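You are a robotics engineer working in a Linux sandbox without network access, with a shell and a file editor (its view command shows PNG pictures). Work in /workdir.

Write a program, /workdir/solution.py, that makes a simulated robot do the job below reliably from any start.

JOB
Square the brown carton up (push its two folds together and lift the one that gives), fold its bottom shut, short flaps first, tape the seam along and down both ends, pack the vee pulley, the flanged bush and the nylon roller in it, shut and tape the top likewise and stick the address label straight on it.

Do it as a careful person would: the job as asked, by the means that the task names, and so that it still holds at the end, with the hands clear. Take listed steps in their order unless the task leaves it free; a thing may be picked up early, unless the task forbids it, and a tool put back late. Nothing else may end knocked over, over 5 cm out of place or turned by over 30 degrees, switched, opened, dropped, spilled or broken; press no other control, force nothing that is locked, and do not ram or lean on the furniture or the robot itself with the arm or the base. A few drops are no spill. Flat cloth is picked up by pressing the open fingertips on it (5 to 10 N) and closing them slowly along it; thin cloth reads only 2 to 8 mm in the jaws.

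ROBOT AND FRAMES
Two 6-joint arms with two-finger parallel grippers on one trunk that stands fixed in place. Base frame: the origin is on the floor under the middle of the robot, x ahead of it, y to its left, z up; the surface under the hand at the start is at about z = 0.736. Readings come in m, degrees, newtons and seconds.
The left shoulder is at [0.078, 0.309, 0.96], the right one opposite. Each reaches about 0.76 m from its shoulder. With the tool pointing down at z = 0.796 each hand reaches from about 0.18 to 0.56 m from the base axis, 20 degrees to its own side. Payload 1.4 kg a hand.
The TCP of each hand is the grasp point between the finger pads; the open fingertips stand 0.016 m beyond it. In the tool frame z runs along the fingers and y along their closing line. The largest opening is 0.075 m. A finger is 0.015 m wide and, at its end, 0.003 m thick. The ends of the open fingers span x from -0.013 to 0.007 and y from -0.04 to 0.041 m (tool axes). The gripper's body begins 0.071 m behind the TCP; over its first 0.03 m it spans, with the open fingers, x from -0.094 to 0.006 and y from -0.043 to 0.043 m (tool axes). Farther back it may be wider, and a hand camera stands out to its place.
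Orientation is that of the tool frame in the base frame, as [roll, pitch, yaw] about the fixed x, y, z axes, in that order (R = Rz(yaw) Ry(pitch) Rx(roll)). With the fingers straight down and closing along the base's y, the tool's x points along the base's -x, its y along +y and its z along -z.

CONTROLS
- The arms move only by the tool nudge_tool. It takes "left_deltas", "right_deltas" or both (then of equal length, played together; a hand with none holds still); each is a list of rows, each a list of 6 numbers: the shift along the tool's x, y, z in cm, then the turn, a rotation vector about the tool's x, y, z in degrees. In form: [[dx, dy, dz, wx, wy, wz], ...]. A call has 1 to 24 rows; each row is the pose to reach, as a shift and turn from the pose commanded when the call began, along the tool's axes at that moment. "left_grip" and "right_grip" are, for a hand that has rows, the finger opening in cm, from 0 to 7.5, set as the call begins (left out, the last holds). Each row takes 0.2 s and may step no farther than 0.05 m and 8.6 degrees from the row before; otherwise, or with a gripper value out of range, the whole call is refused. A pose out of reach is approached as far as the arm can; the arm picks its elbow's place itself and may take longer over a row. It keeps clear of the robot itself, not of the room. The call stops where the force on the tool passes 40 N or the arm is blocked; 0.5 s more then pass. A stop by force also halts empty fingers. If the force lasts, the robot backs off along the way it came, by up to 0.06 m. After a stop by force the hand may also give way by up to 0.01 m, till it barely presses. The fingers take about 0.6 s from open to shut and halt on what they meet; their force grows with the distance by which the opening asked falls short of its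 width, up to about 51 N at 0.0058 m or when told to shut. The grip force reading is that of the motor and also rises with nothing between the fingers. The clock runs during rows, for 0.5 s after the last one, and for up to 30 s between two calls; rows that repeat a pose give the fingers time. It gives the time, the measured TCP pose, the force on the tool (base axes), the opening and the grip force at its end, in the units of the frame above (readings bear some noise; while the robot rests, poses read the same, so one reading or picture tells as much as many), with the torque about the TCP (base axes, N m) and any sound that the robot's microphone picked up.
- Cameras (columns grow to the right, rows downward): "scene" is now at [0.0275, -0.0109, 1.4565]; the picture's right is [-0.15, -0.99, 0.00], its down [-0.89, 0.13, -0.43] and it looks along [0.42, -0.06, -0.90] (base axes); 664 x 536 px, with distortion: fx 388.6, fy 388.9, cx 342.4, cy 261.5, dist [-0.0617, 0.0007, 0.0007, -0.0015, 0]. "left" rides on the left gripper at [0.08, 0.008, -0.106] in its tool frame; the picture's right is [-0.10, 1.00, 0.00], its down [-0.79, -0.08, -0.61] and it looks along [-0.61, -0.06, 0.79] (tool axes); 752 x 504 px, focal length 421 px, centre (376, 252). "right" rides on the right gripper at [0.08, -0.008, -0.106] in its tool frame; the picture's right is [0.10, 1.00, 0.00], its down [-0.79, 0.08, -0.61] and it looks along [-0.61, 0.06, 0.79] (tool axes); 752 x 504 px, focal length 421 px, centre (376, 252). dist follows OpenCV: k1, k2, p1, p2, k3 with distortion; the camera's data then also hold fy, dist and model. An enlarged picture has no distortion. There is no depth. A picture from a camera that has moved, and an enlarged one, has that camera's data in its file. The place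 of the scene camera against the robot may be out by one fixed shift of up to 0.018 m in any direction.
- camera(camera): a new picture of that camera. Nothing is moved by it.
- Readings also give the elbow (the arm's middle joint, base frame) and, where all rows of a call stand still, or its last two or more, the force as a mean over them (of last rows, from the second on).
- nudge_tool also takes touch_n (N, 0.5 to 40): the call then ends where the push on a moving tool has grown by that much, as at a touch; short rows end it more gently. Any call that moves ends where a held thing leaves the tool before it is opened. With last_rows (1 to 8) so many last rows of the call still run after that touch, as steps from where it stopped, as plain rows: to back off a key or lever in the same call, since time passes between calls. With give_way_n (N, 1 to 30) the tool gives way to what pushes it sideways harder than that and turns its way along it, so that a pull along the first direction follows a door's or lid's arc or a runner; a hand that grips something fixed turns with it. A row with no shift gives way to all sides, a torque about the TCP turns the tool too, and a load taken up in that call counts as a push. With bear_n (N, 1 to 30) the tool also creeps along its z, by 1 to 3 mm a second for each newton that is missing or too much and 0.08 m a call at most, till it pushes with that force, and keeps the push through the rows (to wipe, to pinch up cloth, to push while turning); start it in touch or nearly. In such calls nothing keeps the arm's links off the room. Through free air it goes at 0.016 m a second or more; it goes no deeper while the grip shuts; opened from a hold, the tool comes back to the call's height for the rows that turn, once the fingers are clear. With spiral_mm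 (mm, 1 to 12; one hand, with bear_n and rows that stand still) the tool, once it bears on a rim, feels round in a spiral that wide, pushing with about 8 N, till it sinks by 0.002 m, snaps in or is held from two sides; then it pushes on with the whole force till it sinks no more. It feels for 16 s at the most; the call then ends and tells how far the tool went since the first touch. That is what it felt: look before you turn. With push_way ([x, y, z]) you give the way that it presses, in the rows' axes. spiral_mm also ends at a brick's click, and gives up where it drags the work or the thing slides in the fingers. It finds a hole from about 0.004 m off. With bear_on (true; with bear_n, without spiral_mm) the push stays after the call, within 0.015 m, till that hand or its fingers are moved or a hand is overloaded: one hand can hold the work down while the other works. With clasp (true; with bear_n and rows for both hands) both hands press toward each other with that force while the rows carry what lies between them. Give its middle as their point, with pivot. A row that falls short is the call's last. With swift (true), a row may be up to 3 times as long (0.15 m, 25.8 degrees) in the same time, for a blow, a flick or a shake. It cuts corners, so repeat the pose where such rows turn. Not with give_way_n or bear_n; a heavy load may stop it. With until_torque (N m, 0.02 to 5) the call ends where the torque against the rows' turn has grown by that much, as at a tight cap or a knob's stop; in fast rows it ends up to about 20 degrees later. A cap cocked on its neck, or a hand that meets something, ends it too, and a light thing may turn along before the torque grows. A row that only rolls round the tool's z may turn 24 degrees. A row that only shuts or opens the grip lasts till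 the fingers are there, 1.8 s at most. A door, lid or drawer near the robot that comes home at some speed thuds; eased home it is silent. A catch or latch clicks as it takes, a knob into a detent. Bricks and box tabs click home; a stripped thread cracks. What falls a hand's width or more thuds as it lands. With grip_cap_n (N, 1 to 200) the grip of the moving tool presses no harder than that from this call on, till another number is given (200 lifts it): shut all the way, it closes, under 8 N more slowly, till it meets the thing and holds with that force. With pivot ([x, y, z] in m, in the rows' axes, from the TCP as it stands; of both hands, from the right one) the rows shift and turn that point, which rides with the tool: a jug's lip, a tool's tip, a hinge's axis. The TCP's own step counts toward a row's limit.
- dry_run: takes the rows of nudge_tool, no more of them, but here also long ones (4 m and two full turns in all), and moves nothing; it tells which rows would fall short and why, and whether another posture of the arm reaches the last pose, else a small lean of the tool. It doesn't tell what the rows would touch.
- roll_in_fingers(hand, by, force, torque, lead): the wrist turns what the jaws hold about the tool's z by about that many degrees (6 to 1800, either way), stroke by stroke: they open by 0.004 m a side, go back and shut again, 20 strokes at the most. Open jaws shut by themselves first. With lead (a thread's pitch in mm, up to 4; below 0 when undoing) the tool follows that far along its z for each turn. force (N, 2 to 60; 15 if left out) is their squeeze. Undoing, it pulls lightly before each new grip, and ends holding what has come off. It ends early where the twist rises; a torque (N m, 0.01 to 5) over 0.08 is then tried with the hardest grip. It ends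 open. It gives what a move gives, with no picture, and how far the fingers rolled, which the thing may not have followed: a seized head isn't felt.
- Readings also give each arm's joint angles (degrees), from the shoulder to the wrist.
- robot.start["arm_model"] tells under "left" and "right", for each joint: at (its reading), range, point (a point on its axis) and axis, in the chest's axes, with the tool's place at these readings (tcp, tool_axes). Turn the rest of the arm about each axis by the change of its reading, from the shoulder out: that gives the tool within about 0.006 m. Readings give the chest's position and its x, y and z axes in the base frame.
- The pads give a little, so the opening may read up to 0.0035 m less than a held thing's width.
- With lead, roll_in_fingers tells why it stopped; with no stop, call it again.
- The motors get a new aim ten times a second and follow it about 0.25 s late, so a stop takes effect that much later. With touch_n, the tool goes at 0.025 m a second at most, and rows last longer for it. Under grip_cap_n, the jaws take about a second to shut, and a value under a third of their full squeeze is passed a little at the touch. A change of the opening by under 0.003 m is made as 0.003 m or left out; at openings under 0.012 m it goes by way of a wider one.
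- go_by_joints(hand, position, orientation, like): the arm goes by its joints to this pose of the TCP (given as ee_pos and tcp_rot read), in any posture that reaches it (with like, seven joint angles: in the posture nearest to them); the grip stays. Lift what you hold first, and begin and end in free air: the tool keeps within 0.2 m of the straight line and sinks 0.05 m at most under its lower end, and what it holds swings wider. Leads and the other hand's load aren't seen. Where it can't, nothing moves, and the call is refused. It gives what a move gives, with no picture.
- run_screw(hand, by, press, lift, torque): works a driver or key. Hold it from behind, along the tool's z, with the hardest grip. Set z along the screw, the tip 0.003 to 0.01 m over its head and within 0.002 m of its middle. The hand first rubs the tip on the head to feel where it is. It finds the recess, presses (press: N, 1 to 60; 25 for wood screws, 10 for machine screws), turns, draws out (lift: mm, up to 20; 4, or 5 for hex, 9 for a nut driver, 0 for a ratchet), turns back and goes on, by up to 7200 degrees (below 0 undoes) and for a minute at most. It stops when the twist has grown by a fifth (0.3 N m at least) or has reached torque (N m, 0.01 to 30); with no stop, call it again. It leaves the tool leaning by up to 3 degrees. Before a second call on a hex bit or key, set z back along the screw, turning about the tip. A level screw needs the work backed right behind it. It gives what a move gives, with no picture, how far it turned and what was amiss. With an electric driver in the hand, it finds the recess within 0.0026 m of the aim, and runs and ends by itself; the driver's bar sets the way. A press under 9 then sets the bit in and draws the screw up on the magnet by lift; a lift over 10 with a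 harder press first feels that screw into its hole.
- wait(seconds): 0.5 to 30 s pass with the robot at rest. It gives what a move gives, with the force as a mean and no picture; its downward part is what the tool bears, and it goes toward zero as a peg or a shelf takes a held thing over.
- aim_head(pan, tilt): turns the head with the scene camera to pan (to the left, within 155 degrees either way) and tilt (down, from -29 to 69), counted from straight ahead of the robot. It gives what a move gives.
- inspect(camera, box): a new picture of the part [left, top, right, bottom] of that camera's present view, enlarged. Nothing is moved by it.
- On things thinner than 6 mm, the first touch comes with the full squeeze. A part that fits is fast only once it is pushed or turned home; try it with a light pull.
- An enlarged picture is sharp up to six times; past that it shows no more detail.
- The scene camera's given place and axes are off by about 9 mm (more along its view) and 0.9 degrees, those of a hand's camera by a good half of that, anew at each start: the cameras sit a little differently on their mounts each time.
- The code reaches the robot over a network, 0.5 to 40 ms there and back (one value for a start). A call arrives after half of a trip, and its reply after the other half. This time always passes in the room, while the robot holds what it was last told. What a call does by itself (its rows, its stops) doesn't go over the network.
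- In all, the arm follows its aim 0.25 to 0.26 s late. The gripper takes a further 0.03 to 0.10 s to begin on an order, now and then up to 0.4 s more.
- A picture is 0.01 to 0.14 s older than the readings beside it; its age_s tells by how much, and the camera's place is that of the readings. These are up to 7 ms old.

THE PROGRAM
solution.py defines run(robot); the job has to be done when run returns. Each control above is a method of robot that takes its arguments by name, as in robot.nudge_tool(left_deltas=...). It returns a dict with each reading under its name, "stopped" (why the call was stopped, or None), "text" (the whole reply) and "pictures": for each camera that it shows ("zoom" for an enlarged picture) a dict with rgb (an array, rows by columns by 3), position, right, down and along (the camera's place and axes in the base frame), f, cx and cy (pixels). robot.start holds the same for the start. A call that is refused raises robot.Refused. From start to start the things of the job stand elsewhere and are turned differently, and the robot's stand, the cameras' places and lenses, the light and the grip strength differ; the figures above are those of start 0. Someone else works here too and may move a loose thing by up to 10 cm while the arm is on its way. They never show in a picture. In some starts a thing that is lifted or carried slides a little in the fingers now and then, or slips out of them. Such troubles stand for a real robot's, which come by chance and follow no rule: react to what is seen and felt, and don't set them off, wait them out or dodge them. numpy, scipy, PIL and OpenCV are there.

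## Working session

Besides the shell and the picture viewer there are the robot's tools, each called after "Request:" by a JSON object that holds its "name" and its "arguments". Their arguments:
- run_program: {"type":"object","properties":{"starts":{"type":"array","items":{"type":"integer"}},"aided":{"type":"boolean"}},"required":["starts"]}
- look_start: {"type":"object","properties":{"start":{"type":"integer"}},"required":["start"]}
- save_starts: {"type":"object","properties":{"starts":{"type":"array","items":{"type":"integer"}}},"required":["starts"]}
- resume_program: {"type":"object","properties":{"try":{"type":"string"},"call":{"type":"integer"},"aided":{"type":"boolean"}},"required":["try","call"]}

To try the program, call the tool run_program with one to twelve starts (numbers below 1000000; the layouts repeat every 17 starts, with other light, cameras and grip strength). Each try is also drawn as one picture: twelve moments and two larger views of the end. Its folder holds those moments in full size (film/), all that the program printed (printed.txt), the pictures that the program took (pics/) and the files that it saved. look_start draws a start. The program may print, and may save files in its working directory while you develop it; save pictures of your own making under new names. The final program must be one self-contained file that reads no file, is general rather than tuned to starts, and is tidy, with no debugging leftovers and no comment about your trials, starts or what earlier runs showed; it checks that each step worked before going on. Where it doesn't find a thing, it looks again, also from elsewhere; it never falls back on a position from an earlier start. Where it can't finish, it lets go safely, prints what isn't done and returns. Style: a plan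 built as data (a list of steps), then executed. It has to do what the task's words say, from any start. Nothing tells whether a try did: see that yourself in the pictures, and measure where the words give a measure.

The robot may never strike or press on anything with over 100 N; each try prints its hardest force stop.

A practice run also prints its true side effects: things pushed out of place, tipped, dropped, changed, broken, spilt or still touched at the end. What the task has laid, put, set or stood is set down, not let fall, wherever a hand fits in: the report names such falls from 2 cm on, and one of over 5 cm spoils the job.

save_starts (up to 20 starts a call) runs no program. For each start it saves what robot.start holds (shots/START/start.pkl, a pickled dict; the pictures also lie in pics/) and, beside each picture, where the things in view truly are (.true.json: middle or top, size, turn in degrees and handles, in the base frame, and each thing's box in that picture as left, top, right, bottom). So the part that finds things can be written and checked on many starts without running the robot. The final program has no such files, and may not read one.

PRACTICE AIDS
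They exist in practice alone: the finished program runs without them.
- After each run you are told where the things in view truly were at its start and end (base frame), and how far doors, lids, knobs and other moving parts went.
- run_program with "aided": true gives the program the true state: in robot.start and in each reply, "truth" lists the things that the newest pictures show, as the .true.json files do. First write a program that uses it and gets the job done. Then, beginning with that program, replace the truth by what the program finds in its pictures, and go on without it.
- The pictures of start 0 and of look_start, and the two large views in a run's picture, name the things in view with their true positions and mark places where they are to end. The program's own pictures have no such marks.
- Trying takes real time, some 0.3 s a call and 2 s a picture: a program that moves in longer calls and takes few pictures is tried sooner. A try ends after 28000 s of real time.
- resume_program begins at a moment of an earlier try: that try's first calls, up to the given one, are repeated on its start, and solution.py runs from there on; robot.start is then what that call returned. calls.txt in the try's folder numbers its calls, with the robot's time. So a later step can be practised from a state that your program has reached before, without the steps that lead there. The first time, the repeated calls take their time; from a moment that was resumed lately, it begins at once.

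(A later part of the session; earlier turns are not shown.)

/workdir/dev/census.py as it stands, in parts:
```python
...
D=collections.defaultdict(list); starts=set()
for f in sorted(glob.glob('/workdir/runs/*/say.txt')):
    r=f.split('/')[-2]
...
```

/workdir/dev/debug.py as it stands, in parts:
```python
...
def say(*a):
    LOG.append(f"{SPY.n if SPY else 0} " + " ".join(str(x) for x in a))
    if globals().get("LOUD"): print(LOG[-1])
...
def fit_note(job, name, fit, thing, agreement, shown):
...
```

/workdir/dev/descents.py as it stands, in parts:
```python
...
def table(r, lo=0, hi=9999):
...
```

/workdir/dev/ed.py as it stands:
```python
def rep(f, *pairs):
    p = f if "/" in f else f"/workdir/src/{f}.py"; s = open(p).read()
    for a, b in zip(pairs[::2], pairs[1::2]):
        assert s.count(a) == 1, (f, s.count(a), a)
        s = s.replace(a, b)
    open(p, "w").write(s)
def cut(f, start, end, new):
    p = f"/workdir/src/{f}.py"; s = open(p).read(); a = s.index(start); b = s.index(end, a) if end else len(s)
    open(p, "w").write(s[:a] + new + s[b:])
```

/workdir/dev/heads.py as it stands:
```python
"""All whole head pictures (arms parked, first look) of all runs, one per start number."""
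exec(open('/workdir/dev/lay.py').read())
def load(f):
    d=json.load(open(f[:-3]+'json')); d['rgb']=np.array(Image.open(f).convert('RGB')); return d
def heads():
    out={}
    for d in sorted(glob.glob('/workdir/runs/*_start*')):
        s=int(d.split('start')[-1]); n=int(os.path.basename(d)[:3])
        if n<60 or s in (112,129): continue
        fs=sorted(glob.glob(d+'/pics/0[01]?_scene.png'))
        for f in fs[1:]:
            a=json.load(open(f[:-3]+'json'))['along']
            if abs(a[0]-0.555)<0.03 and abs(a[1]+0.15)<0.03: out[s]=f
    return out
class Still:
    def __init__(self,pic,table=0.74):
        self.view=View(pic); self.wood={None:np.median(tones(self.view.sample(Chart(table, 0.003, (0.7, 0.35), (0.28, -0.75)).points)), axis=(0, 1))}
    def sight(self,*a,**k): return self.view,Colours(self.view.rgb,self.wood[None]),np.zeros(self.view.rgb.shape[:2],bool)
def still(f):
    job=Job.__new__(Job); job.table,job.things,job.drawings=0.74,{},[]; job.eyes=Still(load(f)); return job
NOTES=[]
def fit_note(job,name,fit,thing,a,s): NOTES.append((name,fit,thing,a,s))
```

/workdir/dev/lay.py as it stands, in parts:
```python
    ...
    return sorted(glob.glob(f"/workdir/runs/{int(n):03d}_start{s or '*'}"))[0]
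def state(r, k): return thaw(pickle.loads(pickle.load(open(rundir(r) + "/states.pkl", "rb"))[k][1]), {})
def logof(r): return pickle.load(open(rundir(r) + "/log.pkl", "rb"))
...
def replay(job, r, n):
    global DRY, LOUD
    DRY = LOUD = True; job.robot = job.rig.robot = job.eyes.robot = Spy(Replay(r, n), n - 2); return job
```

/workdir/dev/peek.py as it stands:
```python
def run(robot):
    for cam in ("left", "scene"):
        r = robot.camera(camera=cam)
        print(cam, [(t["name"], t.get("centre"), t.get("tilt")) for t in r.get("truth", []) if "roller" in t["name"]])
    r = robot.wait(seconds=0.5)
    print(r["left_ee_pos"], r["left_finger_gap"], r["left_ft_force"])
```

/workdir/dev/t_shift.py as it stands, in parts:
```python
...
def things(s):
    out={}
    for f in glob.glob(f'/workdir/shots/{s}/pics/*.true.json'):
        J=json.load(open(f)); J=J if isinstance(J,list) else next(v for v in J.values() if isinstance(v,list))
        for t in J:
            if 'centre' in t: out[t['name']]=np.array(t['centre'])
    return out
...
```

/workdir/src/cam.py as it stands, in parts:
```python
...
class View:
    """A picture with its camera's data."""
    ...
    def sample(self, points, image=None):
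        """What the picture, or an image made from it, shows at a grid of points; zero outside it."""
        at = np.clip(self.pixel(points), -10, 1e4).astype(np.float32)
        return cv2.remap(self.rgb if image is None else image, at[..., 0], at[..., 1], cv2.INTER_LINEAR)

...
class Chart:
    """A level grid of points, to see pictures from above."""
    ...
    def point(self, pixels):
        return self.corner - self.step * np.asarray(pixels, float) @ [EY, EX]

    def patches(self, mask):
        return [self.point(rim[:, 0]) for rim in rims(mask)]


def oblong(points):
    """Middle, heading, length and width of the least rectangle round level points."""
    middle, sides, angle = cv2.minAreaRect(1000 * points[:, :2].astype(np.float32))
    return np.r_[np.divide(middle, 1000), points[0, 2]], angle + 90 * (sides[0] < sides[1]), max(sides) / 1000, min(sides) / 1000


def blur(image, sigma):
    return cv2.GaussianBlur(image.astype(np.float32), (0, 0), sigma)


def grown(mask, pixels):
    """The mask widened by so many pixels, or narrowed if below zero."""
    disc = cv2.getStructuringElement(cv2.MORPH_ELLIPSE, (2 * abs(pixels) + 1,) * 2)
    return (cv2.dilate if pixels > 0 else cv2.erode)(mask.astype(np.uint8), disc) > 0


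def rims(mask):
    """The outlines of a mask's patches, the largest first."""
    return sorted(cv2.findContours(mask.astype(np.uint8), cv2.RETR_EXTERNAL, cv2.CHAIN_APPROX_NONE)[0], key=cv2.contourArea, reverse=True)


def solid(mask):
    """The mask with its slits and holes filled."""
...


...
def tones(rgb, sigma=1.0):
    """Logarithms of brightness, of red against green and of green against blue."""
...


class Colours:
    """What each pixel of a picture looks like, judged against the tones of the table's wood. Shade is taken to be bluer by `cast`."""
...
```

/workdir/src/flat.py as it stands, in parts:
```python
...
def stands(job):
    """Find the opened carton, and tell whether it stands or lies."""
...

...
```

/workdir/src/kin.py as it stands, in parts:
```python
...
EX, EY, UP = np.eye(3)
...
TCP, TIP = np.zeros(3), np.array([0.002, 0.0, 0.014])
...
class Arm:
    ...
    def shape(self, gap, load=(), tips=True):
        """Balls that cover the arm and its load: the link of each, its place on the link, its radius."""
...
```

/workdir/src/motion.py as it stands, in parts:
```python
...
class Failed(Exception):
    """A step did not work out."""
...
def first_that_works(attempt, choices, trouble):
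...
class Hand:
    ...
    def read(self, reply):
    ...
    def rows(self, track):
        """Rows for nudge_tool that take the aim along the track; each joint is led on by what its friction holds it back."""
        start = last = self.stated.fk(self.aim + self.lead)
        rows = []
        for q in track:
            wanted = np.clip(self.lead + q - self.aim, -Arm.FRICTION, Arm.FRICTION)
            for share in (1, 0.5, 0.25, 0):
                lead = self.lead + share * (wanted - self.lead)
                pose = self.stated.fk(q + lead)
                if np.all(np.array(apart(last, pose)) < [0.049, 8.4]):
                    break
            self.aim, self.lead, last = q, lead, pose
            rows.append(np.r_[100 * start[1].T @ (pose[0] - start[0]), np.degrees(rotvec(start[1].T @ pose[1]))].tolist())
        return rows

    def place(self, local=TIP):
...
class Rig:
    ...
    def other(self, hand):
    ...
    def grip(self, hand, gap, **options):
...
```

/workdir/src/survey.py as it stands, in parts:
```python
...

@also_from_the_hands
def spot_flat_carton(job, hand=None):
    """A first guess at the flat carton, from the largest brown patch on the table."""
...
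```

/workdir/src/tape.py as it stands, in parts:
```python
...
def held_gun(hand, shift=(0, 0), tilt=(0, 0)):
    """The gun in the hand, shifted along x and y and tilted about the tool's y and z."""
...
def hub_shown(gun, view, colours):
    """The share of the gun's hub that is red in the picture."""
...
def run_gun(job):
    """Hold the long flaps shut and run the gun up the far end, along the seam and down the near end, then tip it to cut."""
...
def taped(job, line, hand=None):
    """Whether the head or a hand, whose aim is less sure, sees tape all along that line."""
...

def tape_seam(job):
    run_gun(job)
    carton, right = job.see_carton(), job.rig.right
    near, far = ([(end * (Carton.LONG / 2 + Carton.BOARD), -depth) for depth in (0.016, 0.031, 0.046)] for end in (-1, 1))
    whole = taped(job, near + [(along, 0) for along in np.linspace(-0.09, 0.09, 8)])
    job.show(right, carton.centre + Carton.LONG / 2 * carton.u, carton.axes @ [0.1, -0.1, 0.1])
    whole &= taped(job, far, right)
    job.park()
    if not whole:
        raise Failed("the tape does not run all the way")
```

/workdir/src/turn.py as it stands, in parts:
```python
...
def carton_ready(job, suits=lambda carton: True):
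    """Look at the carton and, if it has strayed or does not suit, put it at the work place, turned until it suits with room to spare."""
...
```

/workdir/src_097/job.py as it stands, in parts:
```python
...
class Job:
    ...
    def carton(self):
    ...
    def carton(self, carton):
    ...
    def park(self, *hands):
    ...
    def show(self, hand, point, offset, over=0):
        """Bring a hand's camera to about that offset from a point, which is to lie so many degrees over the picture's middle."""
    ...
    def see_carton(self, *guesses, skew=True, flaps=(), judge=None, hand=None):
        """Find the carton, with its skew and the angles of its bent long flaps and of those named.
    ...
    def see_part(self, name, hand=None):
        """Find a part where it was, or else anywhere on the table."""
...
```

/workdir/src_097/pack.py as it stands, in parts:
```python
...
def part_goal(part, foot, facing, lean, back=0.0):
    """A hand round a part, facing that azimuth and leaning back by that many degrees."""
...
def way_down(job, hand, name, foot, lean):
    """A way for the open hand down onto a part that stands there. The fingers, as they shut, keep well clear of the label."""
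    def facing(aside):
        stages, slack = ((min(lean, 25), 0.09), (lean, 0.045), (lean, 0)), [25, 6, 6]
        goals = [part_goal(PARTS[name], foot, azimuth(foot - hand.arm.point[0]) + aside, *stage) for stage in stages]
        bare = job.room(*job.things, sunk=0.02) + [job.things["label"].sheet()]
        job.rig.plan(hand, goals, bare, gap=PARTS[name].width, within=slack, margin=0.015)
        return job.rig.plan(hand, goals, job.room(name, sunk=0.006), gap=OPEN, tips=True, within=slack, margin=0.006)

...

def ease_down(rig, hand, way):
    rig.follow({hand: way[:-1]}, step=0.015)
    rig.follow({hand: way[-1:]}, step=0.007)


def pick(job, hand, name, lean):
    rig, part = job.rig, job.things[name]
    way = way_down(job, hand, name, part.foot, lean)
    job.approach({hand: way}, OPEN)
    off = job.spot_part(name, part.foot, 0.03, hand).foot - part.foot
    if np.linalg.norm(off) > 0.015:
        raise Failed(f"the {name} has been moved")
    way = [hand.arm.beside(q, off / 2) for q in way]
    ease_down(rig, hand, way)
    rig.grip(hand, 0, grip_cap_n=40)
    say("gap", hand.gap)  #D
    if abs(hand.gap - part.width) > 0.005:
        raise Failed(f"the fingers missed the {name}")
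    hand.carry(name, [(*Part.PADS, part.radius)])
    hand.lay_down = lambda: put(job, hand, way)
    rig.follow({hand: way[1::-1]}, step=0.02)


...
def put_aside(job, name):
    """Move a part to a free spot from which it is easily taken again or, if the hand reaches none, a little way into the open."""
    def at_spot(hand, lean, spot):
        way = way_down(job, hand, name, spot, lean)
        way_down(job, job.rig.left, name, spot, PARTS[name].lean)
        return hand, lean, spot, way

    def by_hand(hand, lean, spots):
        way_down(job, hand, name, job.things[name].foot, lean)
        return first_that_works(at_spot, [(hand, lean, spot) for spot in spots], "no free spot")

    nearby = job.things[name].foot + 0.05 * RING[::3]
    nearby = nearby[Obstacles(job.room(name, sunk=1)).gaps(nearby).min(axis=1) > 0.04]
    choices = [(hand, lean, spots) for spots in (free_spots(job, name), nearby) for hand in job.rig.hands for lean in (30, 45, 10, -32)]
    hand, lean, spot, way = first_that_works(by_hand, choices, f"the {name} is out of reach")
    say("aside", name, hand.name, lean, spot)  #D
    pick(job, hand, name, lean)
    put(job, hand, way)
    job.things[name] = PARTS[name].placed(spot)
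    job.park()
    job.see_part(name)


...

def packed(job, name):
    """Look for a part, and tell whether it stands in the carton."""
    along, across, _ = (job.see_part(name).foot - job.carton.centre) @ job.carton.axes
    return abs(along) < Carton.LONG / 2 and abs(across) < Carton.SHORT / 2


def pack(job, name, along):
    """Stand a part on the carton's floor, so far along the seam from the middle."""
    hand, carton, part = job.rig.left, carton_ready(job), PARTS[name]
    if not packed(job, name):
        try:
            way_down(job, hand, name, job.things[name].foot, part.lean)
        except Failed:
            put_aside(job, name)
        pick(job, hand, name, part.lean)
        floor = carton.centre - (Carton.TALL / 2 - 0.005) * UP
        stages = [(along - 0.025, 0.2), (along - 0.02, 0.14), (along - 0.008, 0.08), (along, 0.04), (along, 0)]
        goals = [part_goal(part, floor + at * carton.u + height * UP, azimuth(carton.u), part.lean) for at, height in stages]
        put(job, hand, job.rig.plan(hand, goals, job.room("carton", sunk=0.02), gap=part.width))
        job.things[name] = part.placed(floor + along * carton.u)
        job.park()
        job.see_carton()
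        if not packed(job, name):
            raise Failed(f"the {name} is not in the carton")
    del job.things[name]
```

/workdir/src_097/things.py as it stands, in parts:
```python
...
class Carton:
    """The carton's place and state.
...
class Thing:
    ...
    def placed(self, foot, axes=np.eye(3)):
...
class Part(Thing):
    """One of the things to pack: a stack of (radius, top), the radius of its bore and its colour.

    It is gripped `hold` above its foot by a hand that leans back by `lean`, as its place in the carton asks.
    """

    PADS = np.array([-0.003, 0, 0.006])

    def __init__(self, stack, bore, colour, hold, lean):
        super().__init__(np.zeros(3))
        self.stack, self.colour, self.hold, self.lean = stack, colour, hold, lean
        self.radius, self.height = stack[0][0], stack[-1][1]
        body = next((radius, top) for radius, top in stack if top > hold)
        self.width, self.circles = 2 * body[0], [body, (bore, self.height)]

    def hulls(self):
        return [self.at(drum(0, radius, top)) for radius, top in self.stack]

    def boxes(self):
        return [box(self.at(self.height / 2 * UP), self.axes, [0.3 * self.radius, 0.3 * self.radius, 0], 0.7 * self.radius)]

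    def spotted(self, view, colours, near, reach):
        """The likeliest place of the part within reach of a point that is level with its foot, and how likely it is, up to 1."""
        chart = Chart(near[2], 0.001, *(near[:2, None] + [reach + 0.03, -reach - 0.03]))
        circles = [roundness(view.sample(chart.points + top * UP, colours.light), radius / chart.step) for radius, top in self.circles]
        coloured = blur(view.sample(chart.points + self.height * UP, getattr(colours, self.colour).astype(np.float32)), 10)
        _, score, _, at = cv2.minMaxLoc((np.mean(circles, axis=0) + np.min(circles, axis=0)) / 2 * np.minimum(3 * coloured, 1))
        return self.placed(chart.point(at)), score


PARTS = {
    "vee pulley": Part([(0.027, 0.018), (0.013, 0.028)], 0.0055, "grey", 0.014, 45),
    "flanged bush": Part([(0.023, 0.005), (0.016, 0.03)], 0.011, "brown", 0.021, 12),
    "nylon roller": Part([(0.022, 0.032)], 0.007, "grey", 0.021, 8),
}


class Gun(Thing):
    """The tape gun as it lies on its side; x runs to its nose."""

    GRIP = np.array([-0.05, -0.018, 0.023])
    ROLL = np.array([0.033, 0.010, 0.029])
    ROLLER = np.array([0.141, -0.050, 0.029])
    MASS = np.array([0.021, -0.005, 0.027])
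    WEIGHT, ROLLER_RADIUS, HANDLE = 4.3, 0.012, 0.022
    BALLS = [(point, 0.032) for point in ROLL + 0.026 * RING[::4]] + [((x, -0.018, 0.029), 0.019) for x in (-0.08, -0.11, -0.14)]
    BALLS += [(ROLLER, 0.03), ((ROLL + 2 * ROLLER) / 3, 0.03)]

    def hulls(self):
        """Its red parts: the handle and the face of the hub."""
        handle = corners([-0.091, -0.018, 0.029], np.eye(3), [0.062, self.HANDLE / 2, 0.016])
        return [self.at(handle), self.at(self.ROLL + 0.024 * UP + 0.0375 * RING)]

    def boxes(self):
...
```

View /workdir/my/a.png

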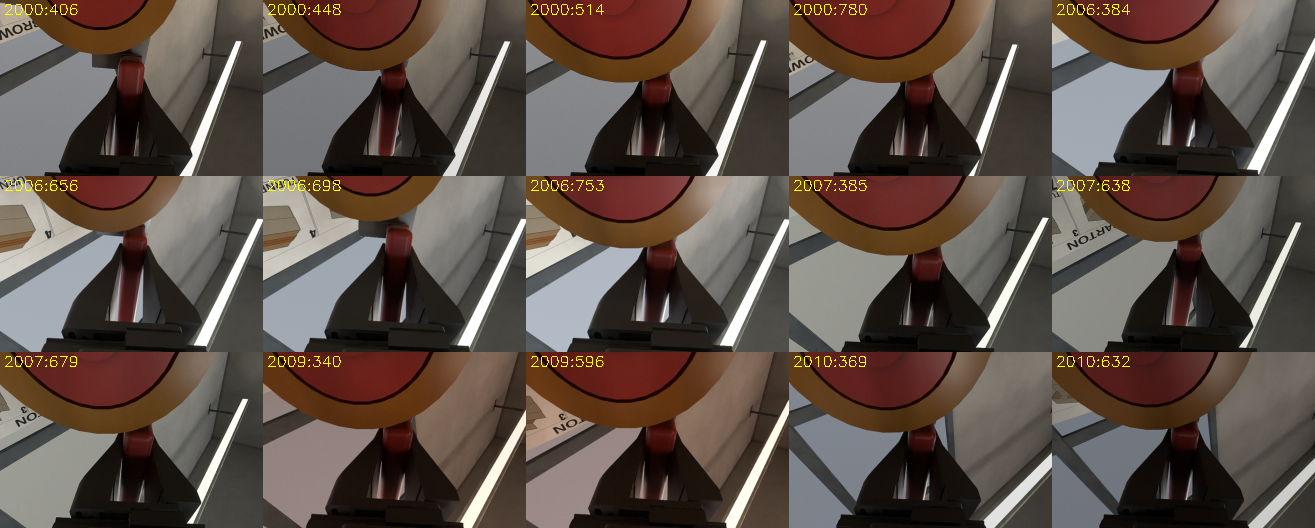

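```bash
cd /workdir && sed -n 1,92p src/label.py; cat > dev/t_margin.py <<'E'
exec(open('/workdir/dev/lay.py').read())
import re
C={'hub':[],'near':[],'far':[],'lag':[]}
def tape_at(carton, view, colours, line, aside=0.0):
    strip = aside + np.linspace(-0.06, 0.06, 31)
    points = carton.rim + np.array([[[along, across, height] for across in strip] for along, height in line]) @ carton.axes.T
    red = view.sample(points, blur(colours.redness, 2))
    return np.median(red[:, 11:20], axis=1) - np.maximum(np.median(red[:, :5], axis=1), np.median(red[:, -5:], axis=1))
for d in sorted(glob.glob('/workdir/runs/*/states.pkl')):
    d=d[:-11]; r=d.split('/')[-1].replace('start','')
    if int(r[:3])<95 or r.endswith(('112','129')): continue
    L=open(d+'/say.txt').read().split('\n'); S=pickle.load(open(d+'/states.pkl','rb')); log={n:(nm,kw,x) for n,nm,kw,x in logof(r)}
    if 12 not in S: continue
    job=state(r,12)
    for l in L:
        if re.match(r'\d+ gun ready',l):
            n=int(l.split()[0])+2; replay(job,r,n); LOUD=False; v,c,_=job.eyes.sight(hand=job.rig.right)
            C['hub'].append((round(hub_shown(held_gun(job.rig.right),v,c),2),f'{r}:{n}'))
    for k in (12,22):
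        if k not in S: continue
        ns=[int(l.split()[0]) for l in L if re.match(r'\d+ tape ',l) and int(l.split()[0])<=S[k][0]][-2:]
        if len(ns)<2: continue
        job=state(r,k); near, far = ([(end * (Carton.LONG / 2 + Carton.BOARD), -depth) for depth in (0.016, 0.031, 0.046)] for end in (-1, 1))
        replay(job,r,ns[0]); LOUD=False; v,c,_=job.eyes.sight(job.carton.rim,0.4); t=tape_at(job.carton,v,c,near+[(a,0) for a in np.linspace(-0.09,0.09,8)])
        C['near'].append((round(float(t.min()),3),f'{r}:{ns[0]}#{t.argmin()}'))
        replay(job,r,ns[1]); LOUD=False; v,c,_=job.eyes.sight(hand=job.rig.right)
        C['far'].append((round(float(max(tape_at(job.carton,v,c,far,a).min() for a in (0,-.016,.016))),3),f'{r}:{ns[1]}'))
for k,v in C.items():
    if v: v.sort(); print(k,len(v),'p25 %.3f p50 %.3f'%tuple(np.percentile([x[0] for x in v],[25,50])),' '.join(f'{a}@{b}' for a,b in v[:14 if k=='hub' else 8]))
E
python dev/t_margin.py
```

```text
# ---------------------------------------------------------------- the label

PEEL = (-0.05, 0.015), (0, 0), (-0.01, 0.02), (-0.03, 0.05), (-0.05, 0.11)
LAY = (0, 0.11), (0.02, 0.06), (0.008, 0.035), (0.002, 0.012), (0.002, 0.018), (-0.03, 0.018), (-0.06, 0.06)


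def label_way(job, label, aside, tilt, stages, gap, room):
    """The left hand's way at a label's near edge, with one finger above the other.

    The fingers point `aside` of the label's length and down by `tilt`. Each stage is a shift along the label and a height.
    """
    along, ahead = label.axes[:, 0], turn(UP, aside) @ label.axes[:, 0]
    edge, tool = label.at([-Label.LENGTH / 2, 0, Label.HEIGHT]), frame(ahead * cos(tilt) - UP * sin(tilt), cross(UP, ahead))
    goals = [Goal(edge + forward * along + height * UP, oriented(tool, 1.0), local=TCP) for forward, height in stages]
    return job.rig.plan(job.rig.left, goals, room, gap=gap, within=[15, 3, 6, 8] + [15] * (len(stages) - 4), margin=0.012)


def label_on(carton):
    """The label as it is to lie: along the seam, on the middle of a long flap."""
    return Label(carton.rim + 0.035 * carton.w + (Carton.BOARD / 2 - Label.HEIGHT) * UP, carton.axes)


def peel_way(job, carton):
    """How far aside the fingers are to point and their way to peel the label off, with the carton standing as given."""
    def ways(aside):
        label_way(job, label_on(carton), aside, 30, LAY, 0, job.room("carton"))
        return aside, label_way(job, job.things["label"], aside, 15, PEEL, 0.03, job.room("label", "carton") + wide)

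    wide = [box(*panel[:3], 0.013) for panel in carton.boxes()]
    return first_that_works(ways, [(0,), (-15,), (15,), (-30,), (30,)], "the label is out of reach")


def clear_feeder(job):
    """Move the carton, if it keeps the hand from the label."""
    def shifted(*shift):
        peel_way(job, job.carton.moved([*shift, 0]))
        return np.array([*shift, 0])

    job.park()
    job.see_carton()
    job.see_label()
    shift = first_that_works(shifted, [(-0.005 * k, -0.03 * k) for k in range(6)], "the label is out of reach")
    say("label shift", shift)  #D
    if shift.any():
        clasp(job, job.carton.centre + shift - 0.015 * EY, seam_of(job.carton))


def take_label(job, way):
    rig, left = job.rig, job.rig.left
    job.approach({left: way}, 0.03)
    rig.follow({left: way[1:2]}, step=0.01)
    rig.grip(left, 0, grip_cap_n=200)
    rig.follow({left: way[2:]}, step=0.007)
    down = left.arm.fk(left.q)[1].T @ -UP
    left.carry(None, [(*(0.04 * EZ + 0.005 * down), 0.04), (*(0.075 * EZ + 0.02 * down), 0.04)])


def check_label_held(job):
    """Look for the white of the label before the left hand's fingers."""
    ahead = job.rig.left.place(0.06 * EZ) - 0.012 * UP
    view, colours, _ = job.eyes.sight(ahead, 0.3)
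    say("label held", colours.white[view.behind([ball(ahead, 0.04)])].mean())  #D
    if colours.white[view.behind([ball(ahead, 0.04)])].mean() < 0.04:
        raise Failed("the label is not in the fingers")


def stick_label(job):
    """Lay the label on the carton and dab it down with the other hand."""
    clear_feeder(job)
    aside, peel = peel_way(job, job.carton)
    say("aside", aside)  #D
    take_label(job, peel)
    rig, (left, right), carton = job.rig, job.rig.hands, job.see_carton()
    stuck = label_on(carton)
    way = label_way(job, stuck, aside, 30, LAY, 0, job.room("carton"))
    spots = [(0.025, 0)] + [(along, across) for along in (0, -0.035, 0.035) for across in (-0.015, 0.015)]
    goals = [fingertip(stuck.at([*spot, Label.HEIGHT + height]), carton.w, 20, -carton.w, -press * UP, 0.4)
             for spot in spots for height, press in ((0.03, 0), (0.002, 0), (0.002, 4), (0.002, 0), (0.03, 0))]
    dabs = rig.plan(right, goals, job.room("carton"), gap=0)
    job.approach({left: way})
    check_label_held(job)
    rig.follow({left: way[1:4]}, step=0.008)
    left.carry()
    st(job, "laid", True, 0.3)  #D
    job.approach({right: dabs}, 0)
    rig.follow({right: dabs[1:3]}, step=0.012)
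    rig.follow({left: way[4:5]}, grips={left: 0.013}, rest=2)
    rig.follow({left: way[5:]}, step=0.007)
    job.park(left)
    rig.follow({right: dabs[3:]}, step=0.012)


hub 57 p25 0.920 p50 0.960 0.27@095_29:601 0.65@097_38:663 0.7@095_22:583 0.78@096_35:343 0.8@097_40:590 0.8@100_47:333 0.81@100_48:332 0.88@097_41:317 0.88@100_43:310 0.88@100_45:341 0.89@096_30:586 0.9@095_26:307 0.91@097_42:312 0.92@095_29:331
near 52 p25 0.093 p50 0.107 0.041@096_34:382#2 0.06@111_114:612#2 0.066@096_33:610#2 0.067@097_38:738#2 0.067@097_40:623#3 0.076@096_34:640#1 0.083@095_32:646#1 0.088@100_46:620#2
far 52 p25 0.183 p50 0.194 0.135@096_34:643 0.145@097_37:596 0.165@097_39:369 0.169@096_34:385 0.171@097_42:640 0.173@097_39:658 0.176@095_32:649 0.178@097_40:626
```

```bash
cd /workdir && grep -h "label held" runs/{09,1}*/say.txt | awk '{printf "%.2f\n",$4}' | sort -n | tr '\n' ' '; echo; cat > dev/t_down.py <<'E'
exec(open('/workdir/dev/lay.py').read())
G=[];B=[]
for d in sorted(glob.glob('/workdir/runs/*/states.pkl')):
    d=d[:-11]; r=d.split('/')[-1].replace('start','')
    if int(r[:3])<88 or r.endswith(('112','129')): continue
    S=pickle.load(open(d+'/states.pkl','rb')); L=logof(r)
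    try: job=state(r,max(S))
    except Exception: continue
    for (n0,nm0,kw0,x0),(n,nm,kw,x) in zip(L,L[1:]):
        if nm=='nudge_tool' and kw.get('grip_cap_n') in (40,200):
            h=job.rig.left if 'left_deltas' in kw else job.rig.right
            if 'left_joint angles' not in x0: continue
            h.read(x0); g=x[h.name+'_finger_gap']
            if h.gap<0.07 or h.place()[2]>job.table+0.06: continue
            if kw['grip_cap_n']==200: (G if abs(g-0.022)<0.006 else B).append(('gun',1000*(h.place(TCP)[2]-job.table-0.023),h.force[2],f'{r}:{n}',1000*g)); continue
            nm=[k for k,p in PARTS.items() if abs(p.width-g)<0.005]
            (G if nm else B).append((nm[0] if nm else '?',1000*(h.place(Part.PADS)[2]-job.table-(PARTS[nm[0]].hold if nm else 0.021)),h.force[2],f'{r}:{n}',1000*g))
for k in [*PARTS,'gun']:
    v=sorted((g for g in G if g[0]==k),key=lambda g:g[1]); print(k,len(v),'lag',np.percentile([g[1] for g in v],[0,50,95,100]).round(1),'Fz',np.percentile([g[2] for g in v],[0,50,95,100]).round(1),[(g[3],round(float(g[1])),float(g[2])) for g in v[-3:]])
for b in B: print(b[0],round(b[1]),b[2],b[3],round(b[4]))
E
python dev/t_down.py; python dev/tile.py 96_34 2 0.9 382 640
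```

```text
0.24 0.27 0.28 0.28 0.29 0.29 0.29 0.30 0.30 0.30 0.31 0.33 0.33 0.35 0.35 0.35 0.35 0.36 0.37 0.37 0.38 0.39 0.39 0.39 0.40 0.50 
vee pulley 51 lag [-1.9 -0.2  2.3  5.4] Fz [0.4 1.7 3.8 9.7] [('097_42:124', 3, 0.9), ('097_39:141', 5, 2.2), ('095_22:141', 5, 3.7)]
flanged bush 51 lag [-2.2 -0.1  2.5  3.3] Fz [-0.5  1.2  2.1  2.7] [('096_33:441', 3, 0.6), ('096_36:498', 3, 1.0), ('097_41:428', 3, 0.5)]
nylon roller 54 lag [-1.9  0.3  3.2  4.4] Fz [0.  1.  2.  2.4] [('100_46:123', 3, 0.0), ('096_31:512', 4, 1.9), ('100_48:465', 4, 0.6)]
gun 111 lag [-0.1  2.1  4.   8.9] Fz [-0.3  1.1  2.   2.4] [('095_29:325', 6, 1.8), ('105_49:269', 7, 0.6), ('105_49:250', 9, 1.5)]
? -1 1.4 095_27:473 0
? -1 1.7 095_29:440 0
? -7 1.9 096_31:105 0
? -8 2.2 096_33:391 0
? 19 8.4 096_36:105 0
? 0 1.5 097_37:415 0
? 0 1.1 097_40:124 0
? 1 1.4 097_42:454 0
/workdir/runs/096_start34 2 (1194, 482)
```

View /workdir/my/a.png

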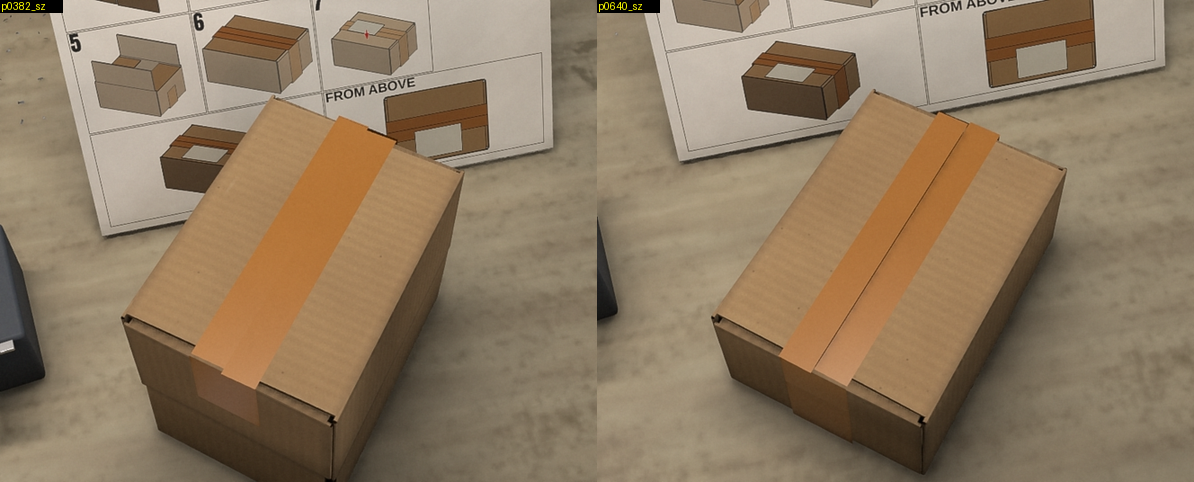

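```bash
cd /workdir && python - <<'E'
exec(open('dev/ed.py').read())
rep('things','''    PADS = np.array([-0.003, 0, 0.006])
''','''    PADS, SLACK = np.array([-0.003, 0, 0.006]), 0.005
''','''        return self.placed(chart.point(at)), score

''','''        return self.placed(chart.point(at)), score


class Toppled(Part):
    """A part that lies on its side. It is gripped at its middle, whichever way it lies."""

    SLACK = 0.02

    def __init__(self, part):
        super().__init__([(part.radius, 2 * part.radius)], 0, part.colour, part.radius, part.lean)
        self.width = 0.037

    def spotted(self, view, colours, near, reach):
        """A patch of the part's colour and size with wood round it, where no part stands."""
        chart = Chart(near[2], 0.001, *(near[:2, None] + [reach + 0.05, -reach - 0.05]))
        masks = getattr(colours, self.colour) & (colours.light > -0.9), np.abs(colours.warmth) < 0.12
        coloured, wood = (view.sample(chart.points + self.hold * UP, mask.astype(np.uint8)) for mask in masks)
        for rim in rims(grown(grown(solid(coloured), -6), 6)):
            middle, _, length, width = oblong(chart.point(rim[:, 0]))
            around = wood[np.abs(np.linalg.norm(chart.points - middle, axis=2) - length / 2 - 0.015) < 0.005].mean()
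            if 0.02 < width and length < 0.09 and around > 0.5:
                if max(part.spotted(view, colours, middle, 0.02)[1] for part in PARTS.values()) < 0.5:
                    return self.placed(middle), around
        return self.placed(near), 0

''')
cut('job','    @also_from_the_hands\n    def see_part',None,'''    def see_part(self, name):
        """Find a part, standing or else lying."""
        return first_that_works(self.seek_part, [(name, PARTS[name]), (name, Toppled(PARTS[name]))], f"the {name} is not to be seen")

    @also_from_the_hands
    def seek_part(self, name, shape, hand=None):
        """Look for a part where it was, and then all over the table."""
        known = [(self.things[name].foot, 0.14)] if name in self.things else []
        areas = known + [(np.array([0.47, y, self.table]), 0.28) for y in (0.05, -0.45)]
        return first_that_works(self.spot_part, [(name, shape, *area, hand) for area in areas], f"the {name} is not to be seen")

    def spot_part(self, name, shape, near, reach, hand):
        view, colours, _ = self.eyes.sight(near, 2.3 * reach, hand)
        part, score = shape.spotted(view, colours, near, reach)
        rival = max(other.spotted(view, colours, part.foot, 0.01)[1] for other in PARTS.values() if other is not PARTS[name])
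        fit_note(self, name, None, part, score, rival)  #D
        if score < max(rival - 0.1, 0.4 if reach < 0.05 else 0.5):
            raise Failed(f"the {name} is not where it was")
        self.things[name] = part
        return part
''')
rep('pack','goals = [part_goal(PARTS[name], foot,','goals = [part_goal(job.things[name], foot,','gap=PARTS[name].width','gap=job.things[name].width',
'job.spot_part(name, part.foot, 0.03, hand)','job.spot_part(name, part, part.foot, 0.03, hand)',
'''    ease_down(rig, hand, way)
    rig.grip(hand, 0, grip_cap_n=40)''','''    ease_down(rig, hand, way)
    if hand.place(Part.PADS)[2] > part.foot[2] + part.hold + 0.009:
        raise Failed(f"a finger has met something on the way down to the {name}")
    rig.grip(hand, 0, grip_cap_n=40)''',
'> 0.005:\n        raise Failed(f"the fingers missed','> part.SLACK:\n        raise Failed(f"the fingers missed',
'job.things[name] = PARTS[name].placed(spot)','job.things[name] = job.things[name].placed(spot)')
cut('pack','def packed','        floor = carton.centre','''def packed(job, name):
    """Look for a part, and tell whether it is in the carton. One that was let go in there and shows nowhere else lies in it."""
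    def inside(part):
        along, across, _ = (part.foot - job.carton.centre) @ job.carton.axes
        return abs(along) < Carton.LONG / 2 and abs(across) < Carton.SHORT / 2

    try:
        job.see_part(name)
    except Failed:
        if not inside(job.things[name]):
            raise
    return inside(job.things[name])


def pack(job, name, along):
    """Stand a part on the carton's floor, so far along the seam from the middle."""
    hand, carton = job.rig.left, carton_ready(job)
    if not packed(job, name):
        try:
            way_down(job, hand, name, job.things[name].foot, PARTS[name].lean)
        except Failed:
            put_aside(job, name)
        part = job.things[name]
        pick(job, hand, name, part.lean)
''')
cut('tape','def tape_seam',None,'''def tape_seam(job):
    def from_close_by(hand, line, end, offset):
        job.show(hand, carton.centre + end * Carton.LONG / 2 * carton.u, carton.axes @ offset)
        seen = taped(job, line, hand)
        job.park()
        return seen

    run_gun(job)
    carton, (left, right) = job.see_carton(), job.rig.hands
    near, far = ([(end * (Carton.LONG / 2 + Carton.BOARD), -depth) for depth in (0.016, 0.031, 0.046)] for end in (-1, 1))
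    near += [(along, 0) for along in np.linspace(-0.09, 0.09, 8)]
    if globals().get("SHEEN"): say("from the left hand", from_close_by(left, near, -1, [-0.16, 0, 0.24]))  #D
    whole = taped(job, near) or from_close_by(left, near, -1, [-0.16, 0, 0.24])
    if not (whole and from_close_by(right, far, 1, [0.1, -0.1, 0.1])):
        raise Failed("the tape does not run all the way")
''')
E
cat dev/build.py; sed -n 1,135p dev/debug.py | cut -c1-200; grep -n "#D" src/plan.py
```

```text
#!/usr/bin/env python3
"""build.py [final] [RUN_START:STEP] [NAME=VALUE ...] [+extra]  -> solution.py"""
import sys, pickle, glob, re, os
ORDER = "kin motion cam eyes things job survey flat flaps tape turn pack label plan".split()
def source(final=False):
    src = "\n\n".join(open(f"/workdir/src/{f}.py").read() for f in ORDER if os.path.exists(f"/workdir/src/{f}.py"))
    if final:
        return "".join(l.replace("  #F", "") for l in src.splitlines(True) if not l.rstrip().endswith("#D"))
    src = "".join(l for l in src.splitlines(True) if not l.rstrip().endswith("#F"))
    return src + "\n\n" + open("/workdir/dev/debug.py").read()
if __name__ == "__main__":
    src = source("final" in sys.argv)
    for a in sys.argv[1:]:
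        if "=" in a: src += a + "\n"
        elif a[0] == "+": src += open(f"/workdir/dev/{a[1:]}.py").read()
        elif ":" in a:
            r, k = a.split(":"); n, _, s = r.partition("_")
            run = sorted(glob.glob(f"/workdir/runs/{int(n):03d}_start{s or '*'}"))[0]
            call, state = pickle.load(open(run + "/states.pkl", "rb"))[int(k)]
            src += f'RESUME = {k}, {call}, "{state.hex()}"\n'
            print("resume", os.path.basename(run), "call", call)
    open("/workdir/solution.py", "w").write(src)
    exec(compile(src, "solution.py", "exec"), {})
import pickle, json, time, sys
np.set_printoptions(precision=3, suppress=True, linewidth=170)
STD = set("stopped text clock truth pictures".split()) | {"chest position", "chest axes", "head pan, tilt"} | {
    f"{h}_{k}" for h in ("left", "right") for k in ("ee_pos", "tcp_rot", "ft_force", "wrist_torque", "finger_gap", "gripper_force", "joint angles", "elbow")}
LOG = []
def say(*a):
    LOG.append(f"{SPY.n if SPY else 0} " + " ".join(str(x) for x in a))
    if globals().get("LOUD"): print(LOG[-1])
SPY = None
class Spy:
    def __init__(self, robot, base=0):
        global SPY
        SPY = self
        self._r, self.log, self.Refused, self.n = robot, [], robot.Refused, base
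        self.start = dict(robot.start); self.truth, self.fresh, self.states, self.clock = {}, {}, {}, 0
        self._take(self.start)
    def _take(self, r):
        self.clock = r.get("clock", self.clock)
        if r.get("truth"):
            self.fresh = {t["name"]: t for t in r["truth"]}; self.truth.update(self.fresh)
    def __getattr__(self, name):
        if name.startswith("__") or name == "roller": raise AttributeError(name)
        def call(**kw):
            self.n += 1
            r = getattr(self._r, name)(**kw)
            self._take(r)
            for cam, pic in r.get("pictures", {}).items():
                if name in ("camera", "inspect") and not globals().get("DRY"):
                    stem = f"p{self.n:04d}_{kw['camera'][0]}{'z' if cam == 'zoom' else ''}"
                    cv2.imwrite(stem + ".png", np.asarray(pic["rgb"])[..., ::-1], [cv2.IMWRITE_PNG_COMPRESSION, 1])
                    json.dump({k: np.asarray(v).tolist() for k, v in pic.items() if k != "rgb"}, open(stem + ".json", "w"))
            self.log.append((self.n, name, kw, {k: v for k, v in r.items() if k not in ("pictures", "text")}))
            extra = {k: v for k, v in r.items() if k not in STD and "joints allow" not in k and "stops so" not in k and "mean force" not in k and "stopped in" not in k}
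            if name not in ("inspect", "camera") and (extra or r["stopped"]):
                say(f"! {name} stopped={str(r['stopped'])[:90]} {extra}"[:260])
            return r
        return call
    def save(self):
        pickle.dump(self.log, open("log.pkl", "wb")); pickle.dump(self.states, open("states.pkl", "wb")); open("say.txt", "w").write("\n".join(LOG) + "\n")

def freeze(o, memo):
    if isinstance(o, Spy): return ("@robot",)
    if isinstance(o, dict): return ("@dict", [(freeze(k, memo), freeze(v, memo)) for k, v in o.items()])
    if isinstance(o, (list, tuple, set)): return ("@" + type(o).__name__, [freeze(v, memo) for v in o])
    if type(o).__name__ in globals() and hasattr(o, "__dict__"):
        if id(o) in memo: return ("@ref", id(o))
        memo.add(id(o)); d = dict(o.__dict__)
        if "rgb" in d: d["rgb"] = d["rgb"].shape
        return ("@obj", id(o), type(o).__name__, freeze(d, memo))
    return ("@raw", o)
def thaw(f, memo):
    k = f[0]
    if k == "@robot": return SPY
    if k == "@dict": return {thaw(a, memo): thaw(b, memo) for a, b in f[1]}
    if k in ("@list", "@tuple", "@set"): return {"@list": list, "@tuple": tuple, "@set": set}[k](thaw(v, memo) for v in f[1])
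    if k == "@ref": return memo[f[1]]
    if k == "@obj":
        o = memo[f[1]] = globals()[f[2]].__new__(globals()[f[2]]); o.__dict__.update(thaw(f[3], memo))
        if f[2] == "Part": o.__dict__.update({k: v for p in PARTS.values() if p.radius == o.radius for k, v in p.__dict__.items() if k not in ("foot", "axes")})
        if "rgb" in o.__dict__: o.rgb = np.zeros(o.rgb, np.uint8)
        return o
    return f[1]
def step_note(job, index, what):
    SPY.states[index] = (SPY.n, pickle.dumps(freeze(job, set()))); say(f"== {index} {what} t={SPY.clock:.0f}"); SPY.save()
    return index == globals().get("UNTIL")
def begin(robot):
    if "RESUME" not in globals():
        robot = Spy(robot); return robot, Job(robot), 0
    robot = Spy(robot, RESUME[1]); job = thaw(pickle.loads(bytes.fromhex(RESUME[2])), {})
    job.rig.__dict__.setdefault("heard", "")
    if not globals().get("DRY"): job.rig.note(robot.start)
    for k, v in globals().get("FRESH", {}).items(): job.__dict__.setdefault(k, v)
    return robot, job, RESUME[0]
def fail_note(job, trouble):
    import traceback
    if not globals().get("DRY") and "carton" in job.things: st(job, "at failure"); job.eyes.look(job.carton.centre, 0.9)
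    say("FAILED", trouble, "<-", " ".join(f.name for f in traceback.extract_tb(trouble.__traceback__)[1:])); SPY.save()
_run = run
def run(robot):
    try:
        _run(robot)
        if not globals().get("DRY"): SPY.camera(camera="scene"); robot.aim_head(pan=-150, tilt=-20)
    finally: SPY.save()

def true_carton(like):
    T = {n[13:]: t for n, t in SPY.fresh.items() if n.startswith("brown carton")}
    old = {n[13:]: t for n, t in SPY.truth.items() if n.startswith("brown carton")}
    th = [t["now"] if "back" not in n else 180 - t["now"] for n, t in list(T.items()) + list(old.items()) if "wall" in n]
    if not th: return None
    th = th[0]; model, names, P = Carton(np.zeros(3), np.eye(3), th), ["front", "right", "back", "left"], []
    for n, t in T.items():
        w = (n or "front wall").split()
        if w[-1] == "wall": P.append((model.wall(names.index(w[0]))[0], t["centre"]))
        if w[-1] == "flap": P.append((model.flap(names.index(w[0]) + 4 * (w[1] == "top"))[0], t["pivot"]))
        if n == "inside": P.append((model.wall(0)[0] + [0, 0.0765, 0.042], t["top"]))
    if len(P) < 3 or np.linalg.svd(np.diff([p[0] for p in P], axis=0))[1][1] < 0.02: return None
    A, B = (np.array(x) for x in zip(*P))
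    axes = Rot.align_vectors(B - B.mean(0), A - A.mean(0))[0].as_matrix(); centre = B.mean(0) - axes @ A.mean(0)
    sides = ["front", "right", "back", "left"]; ends = ["bottom", "top"]
    if axes[:, 2] @ like.n < 0:
        axes = axes * [1, -1, -1]; th = 180 - th; sides = ["back", "right", "front", "left"]; ends = ends[::-1]
    if axes[:, 0] @ like.u < 0:
        axes = axes * [-1, -1, 1]; sides = sides[2:] + sides[:2]
    return Carton(centre, axes, th, [old.get(f"{s} {e} flap", {"now": 0})["now"] for e in ends for s in sides])
def brief(c):
    return f"{c.centre.round(3)} az={azimuth(c.u if abs(c.u[2]) < 0.7 else cross(c.w, UP)):.0f} nz={np.degrees(np.arccos(np.clip(c.n[2], -1, 1))):.0f} th={c.skew:.0f} {c.flaps[:4].round().astype(int)}
def mm(v): return (1000 * np.asarray(v)).round().astype(int)
def st(job, tag, pic=False, size=0.5):
    c = true_carton(job.carton); L, R = job.rig.hands
    lag = lambda h: mm(job.carton.axes.T @ (h.arm.fk(h.aim)[0] - h.arm.fk(h.q)[0]))
    say(tag, c and brief(c), f"gaps {L.gap*1000:.0f} {R.gap*1000:.0f} lag", lag(L), lag(R))
    if pic and globals().get("PICS"):
        job.eyes.picture(pic) if isinstance(pic, str) else job.eyes.look((c or job.carton).centre + 0.03 * UP, size)
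TRUE_NAMES = {"gun": "red tape gun", "label": "address label"}
def fit_note(job, name, fit, thing, agreement, shown):
    s = f"see {name} a={agreement:.2f} s={shown:.2f} "
    if name == "carton":
        c = true_carton(thing); s += brief(thing)
        if c: s += f" err {mm(thing.centre - c.centre)} {np.degrees(rotvec(thing.axes @ c.axes.T))[2]:.1f} th {thing.skew - c.skew:.0f} fl {(thing.flaps - c.flaps)[:4].round().astype(int)}"
    else:
        t = SPY.fresh.get(TRUE_NAMES.get(name, name)); s += f"{thing.foot.round(3)} {azimuth(thing.axes[:, 0]):.0f}"
        if t: s += f" err {mm((thing.at([0.0965 * (name == 'leaflet'), 0, 0]) - t['centre'])[:2])} {wrap(azimuth(thing.axes[:, 0]) - t['yaw'], 90) * (name not in PARTS):.1f}"
    say(s)
    if fit and not globals().get("DRY"):
        for i, (view, like, unlike) in enumerate([(fit.view, fit.like, fit.unlike)]):
            im = view.rgb.copy(); m = view.outline(thing.hulls()) > 0
            im[(like == 0) & (unlike == 0), 2] = 160; im[(like > 0) & ~grown(like, -1)] = 0, 255, 0; im[m & ~grown(m, -1)] = 255, 0, 0
            cv2.imwrite(f"p{SPY.n:04d}_fit{i}.jpg", im[..., ::-1])
def plan_note(hand, planner, Q, miss, depth):
    off = max([np.degrees(np.arccos(np.clip(hand.arm.fk(q)[1] @ a @ b, -1, 1))) for q, g in zip(Q, planner.goals) for a, b, _ in g.along] + [0])
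    if miss > 0.003 or depth > -0.003 or off > 20:
        f = sys._getframe(2)
        while f.f_code.co_name.startswith("<"): f = f.f_back
        if f.f_code.co_name in ("facing", "clasp_ways", "label_way") and "clasp" not in [f.f_back.f_code.co_name]: return
        say(f"plan {hand.name} in {f.f_code.co_name}: miss {1000*miss:.0f} depth {1000*depth:.0f} off {off:.0f}")
37:    except (Failed, job.robot.Refused) as trouble:  #D
39:        fail_note(job, trouble)  #D
45:    robot, job, first = begin(robot)  #D
48:        if index < first: continue  #D
49:        if step_note(job, index, what): return  #D
59:            print(f"Could not {what}: {trouble}.")  #D
62:    step_note(job, len(PLAN), "end")  #D
```

```bash
cd /workdir && cat > dev/t_topple.py <<'E'
exec(open('/workdir/dev/heads.py').read())
from multiprocessing import Pool
def one(d):
    cv2.setNumThreads(1)
    fs=sorted(glob.glob(d+'/pics/*.png'),key=lambda f:int(os.path.basename(f).split('_')[0])); hits=[]; n=0
    wood={'zoom':Still(load([f for f in fs if 'scene' in f][1])).wood[None]}
    for cam in ('left','right'):
        v=[View(load(f)) for f in fs if cam in f][2:11]
        if not v: return d,0,[]
        seen=np.vstack([x.sample(Chart(0.74,0.005,(0.7,0.3),(0.28,-0.7)).points).reshape(-1,3) for x in v]); wood[cam]=np.median(tones(seen[None,seen[:,1]>70])[0],axis=0)
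    for i,f in enumerate(fs):
        cam=f.split('_')[-1][:-4]
        if cam=='scene' or cam=='zoom' and i%4 or int(os.path.basename(f).split('_')[0])>(640 if '2004' in d else 999): continue
        v=View(load(f)); c=Colours(v.rgb,wood[cam]); n+=1
        for name in ('nylon roller','flanged bush'):
            for y in (0.05,-0.45):
                p,s=Toppled(PARTS[name]).spotted(v,c,np.array([0.47,y,0.738]),0.28)
                if s>0.5: hits.append(f"{os.path.basename(f)[:5]}:{name.split()[1][0]}{p.foot[:2].round(2)}{s:.1f}")
    return d,n,hits
for d,n,h in Pool(4).map(one,sorted(f for g in sys.argv[1:] for f in glob.glob(f'/workdir/runs/{g}'))): print(d[-4:],n,len(h),' '.join(h[:14]))
E
nproc; time python dev/t_topple.py '112_start200[4-7]'
```

```text
2
2004 73 72 000_l:r[ 0.77 -0.1 ]1.0 001_l:r[ 0.77 -0.1 ]0.9 016_l:r[0.35 0.01]0.6 036_l:r[ 0.76 -0.16]1.0 048_l:r[ 0.28 -0.25]0.6 062_r:r[0.19 0.11]0.6 067_r:b[ 0.53 -0.41]0.5 072_r:r[ 0.37 -0.04]0.6 076_r:r[0.78 0.2 ]0.9 081_r:b[ 0.69 -0.58]0.8 088_r:r[ 0.25 -0.26]0.6 088_r:r[ 0.24 -0.27]0.6 141_l:b[ 0.5  -0.05]0.7 176_z:r[ 0.2  -0.27]0.6
2005 55 27 000_r:r[ 0.7 -0.6]0.7 000_r:b[0.49 0.14]0.6 012_z:r[ 0.74 -0.75]1.0 021_l:r[ 0.27 -0.64]0.6 036_l:r[ 0.78 -0.14]0.9 036_l:r[ 0.78 -0.15]0.8 048_l:r[ 0.29 -0.25]0.6 048_l:r[ 0.34 -0.14]0.9 048_l:b[0.52 0.09]0.7 055_r:b[ 0.51 -0.26]0.5 062_r:r[ 0.37 -0.13]1.0 062_r:r[ 0.37 -0.14]1.0 067_r:r[ 0.77 -0.75]1.0 085_r:r[0.27 0.11]0.5
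2006 58 26 000_r:r[ 0.73 -0.24]0.6 000_r:r[ 0.52 -0.36]0.6 000_r:b[ 0.71 -0.02]0.7 000_r:b[ 0.42 -0.48]0.6 002_r:r[ 0.73 -0.24]0.5 002_r:r[ 0.52 -0.36]0.6 002_r:b[ 0.7  -0.02]0.7 002_r:b[ 0.42 -0.48]0.6 012_z:b[ 0.52 -0.57]0.7 042_l:r[ 0.67 -0.75]1.0 042_l:b[ 0.79 -0.42]0.5 049_l:b[ 0.43 -0.49]0.5 056_r:b[ 0.51 -0.56]0.5 068_r:b[ 0.52 -0.59]0.7
2007 55 49 000_l:r[0.3  0.19]0.6 000_r:b[ 0.54 -0.52]0.6 002_r:b[ 0.54 -0.52]0.6 031_l:b[ 0.56 -0.49]0.6 038_l:r[ 0.71 -0.16]0.8 043_l:r[ 0.78 -0.74]0.6 062_r:r[ 0.69 -0.68]0.5 070_r:r[ 0.65 -0.67]0.8 070_r:b[ 0.63 -0.63]0.7 084_r:r[ 0.66 -0.69]0.9 120_l:r[ 0.53 -0.54]0.6 142_l:b[ 0.49 -0.01]0.5 163_l:r[ 0.75 -0.61]0.7 182_z:r[ 0.23 -0.4 ]0.5
real	0m34.802s
user	0m57.298s
sys	0m6.275s
```

```bash
cd /workdir && python - <<'E'
exec(open('dev/ed.py').read())
cut('things','        """A patch of the part\'s colour and size','\n\nPARTS','''        """The patch of the part's colour and size that has the most wood round it, other than a part that stands."""
        chart = Chart(near[2], 0.001, *(near[:2, None] + [reach + 0.06, -reach - 0.06]))
        masks = getattr(colours, self.colour) & (colours.light > -0.9), (np.abs(colours.warmth) < 0.12) & (colours.light > -0.9)
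        coloured, wood = (view.sample(chart.points + self.hold * UP, mask.astype(np.uint8)) for mask in masks)
        found = [(self.placed(near), 0)]
        for middle, _, length, width in map(oblong, chart.patches(grown(grown(solid(coloured), -6), 6))):
            if 0.025 < width and length < 0.09 and np.abs(middle - near).max() < reach:
                if max(part.spotted(view, colours, middle, 0.02)[1] for part in PARTS.values()) < 0.5:
                    ring = np.abs(np.linalg.norm(chart.points - middle, axis=2) - length / 2 - 0.015) < 0.005
                    found.append((self.placed(middle), wood[ring].mean() ** 2))
        return max(found, key=lambda guess: guess[1])
''')
rep('/workdir/dev/t_topple.py',"if cam=='scene' or cam=='zoom' and i%4 or","if cam!='zoom' or i%2 or","Pool(4)","Pool(2)",'{s:.1f}','{s:.2f}')
E
time python dev/t_topple.py '112_start20*' '10[0-9]_start100?'
```

```text
1000 43 0 
1001 49 0 
1002 47 0 
1003 51 0 
1004 45 0 
1005 48 0 
1001 9 0 
2000 50 0 
2001 50 0 
2002 0 0 
2003 47 0 
2004 36 3 529_z:r[0.32 0.11]1.00 540_z:r[0.32 0.11]1.00 609_z:r[0.32 0.11]1.00
2005 46 0 
2006 49 0 
2007 43 0 
2008 0 0 
2009 43 0 
2010 41 0 
2011 46 0 
real	1m13.724s
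user	1m58.202s
sys	0m21.675s
```

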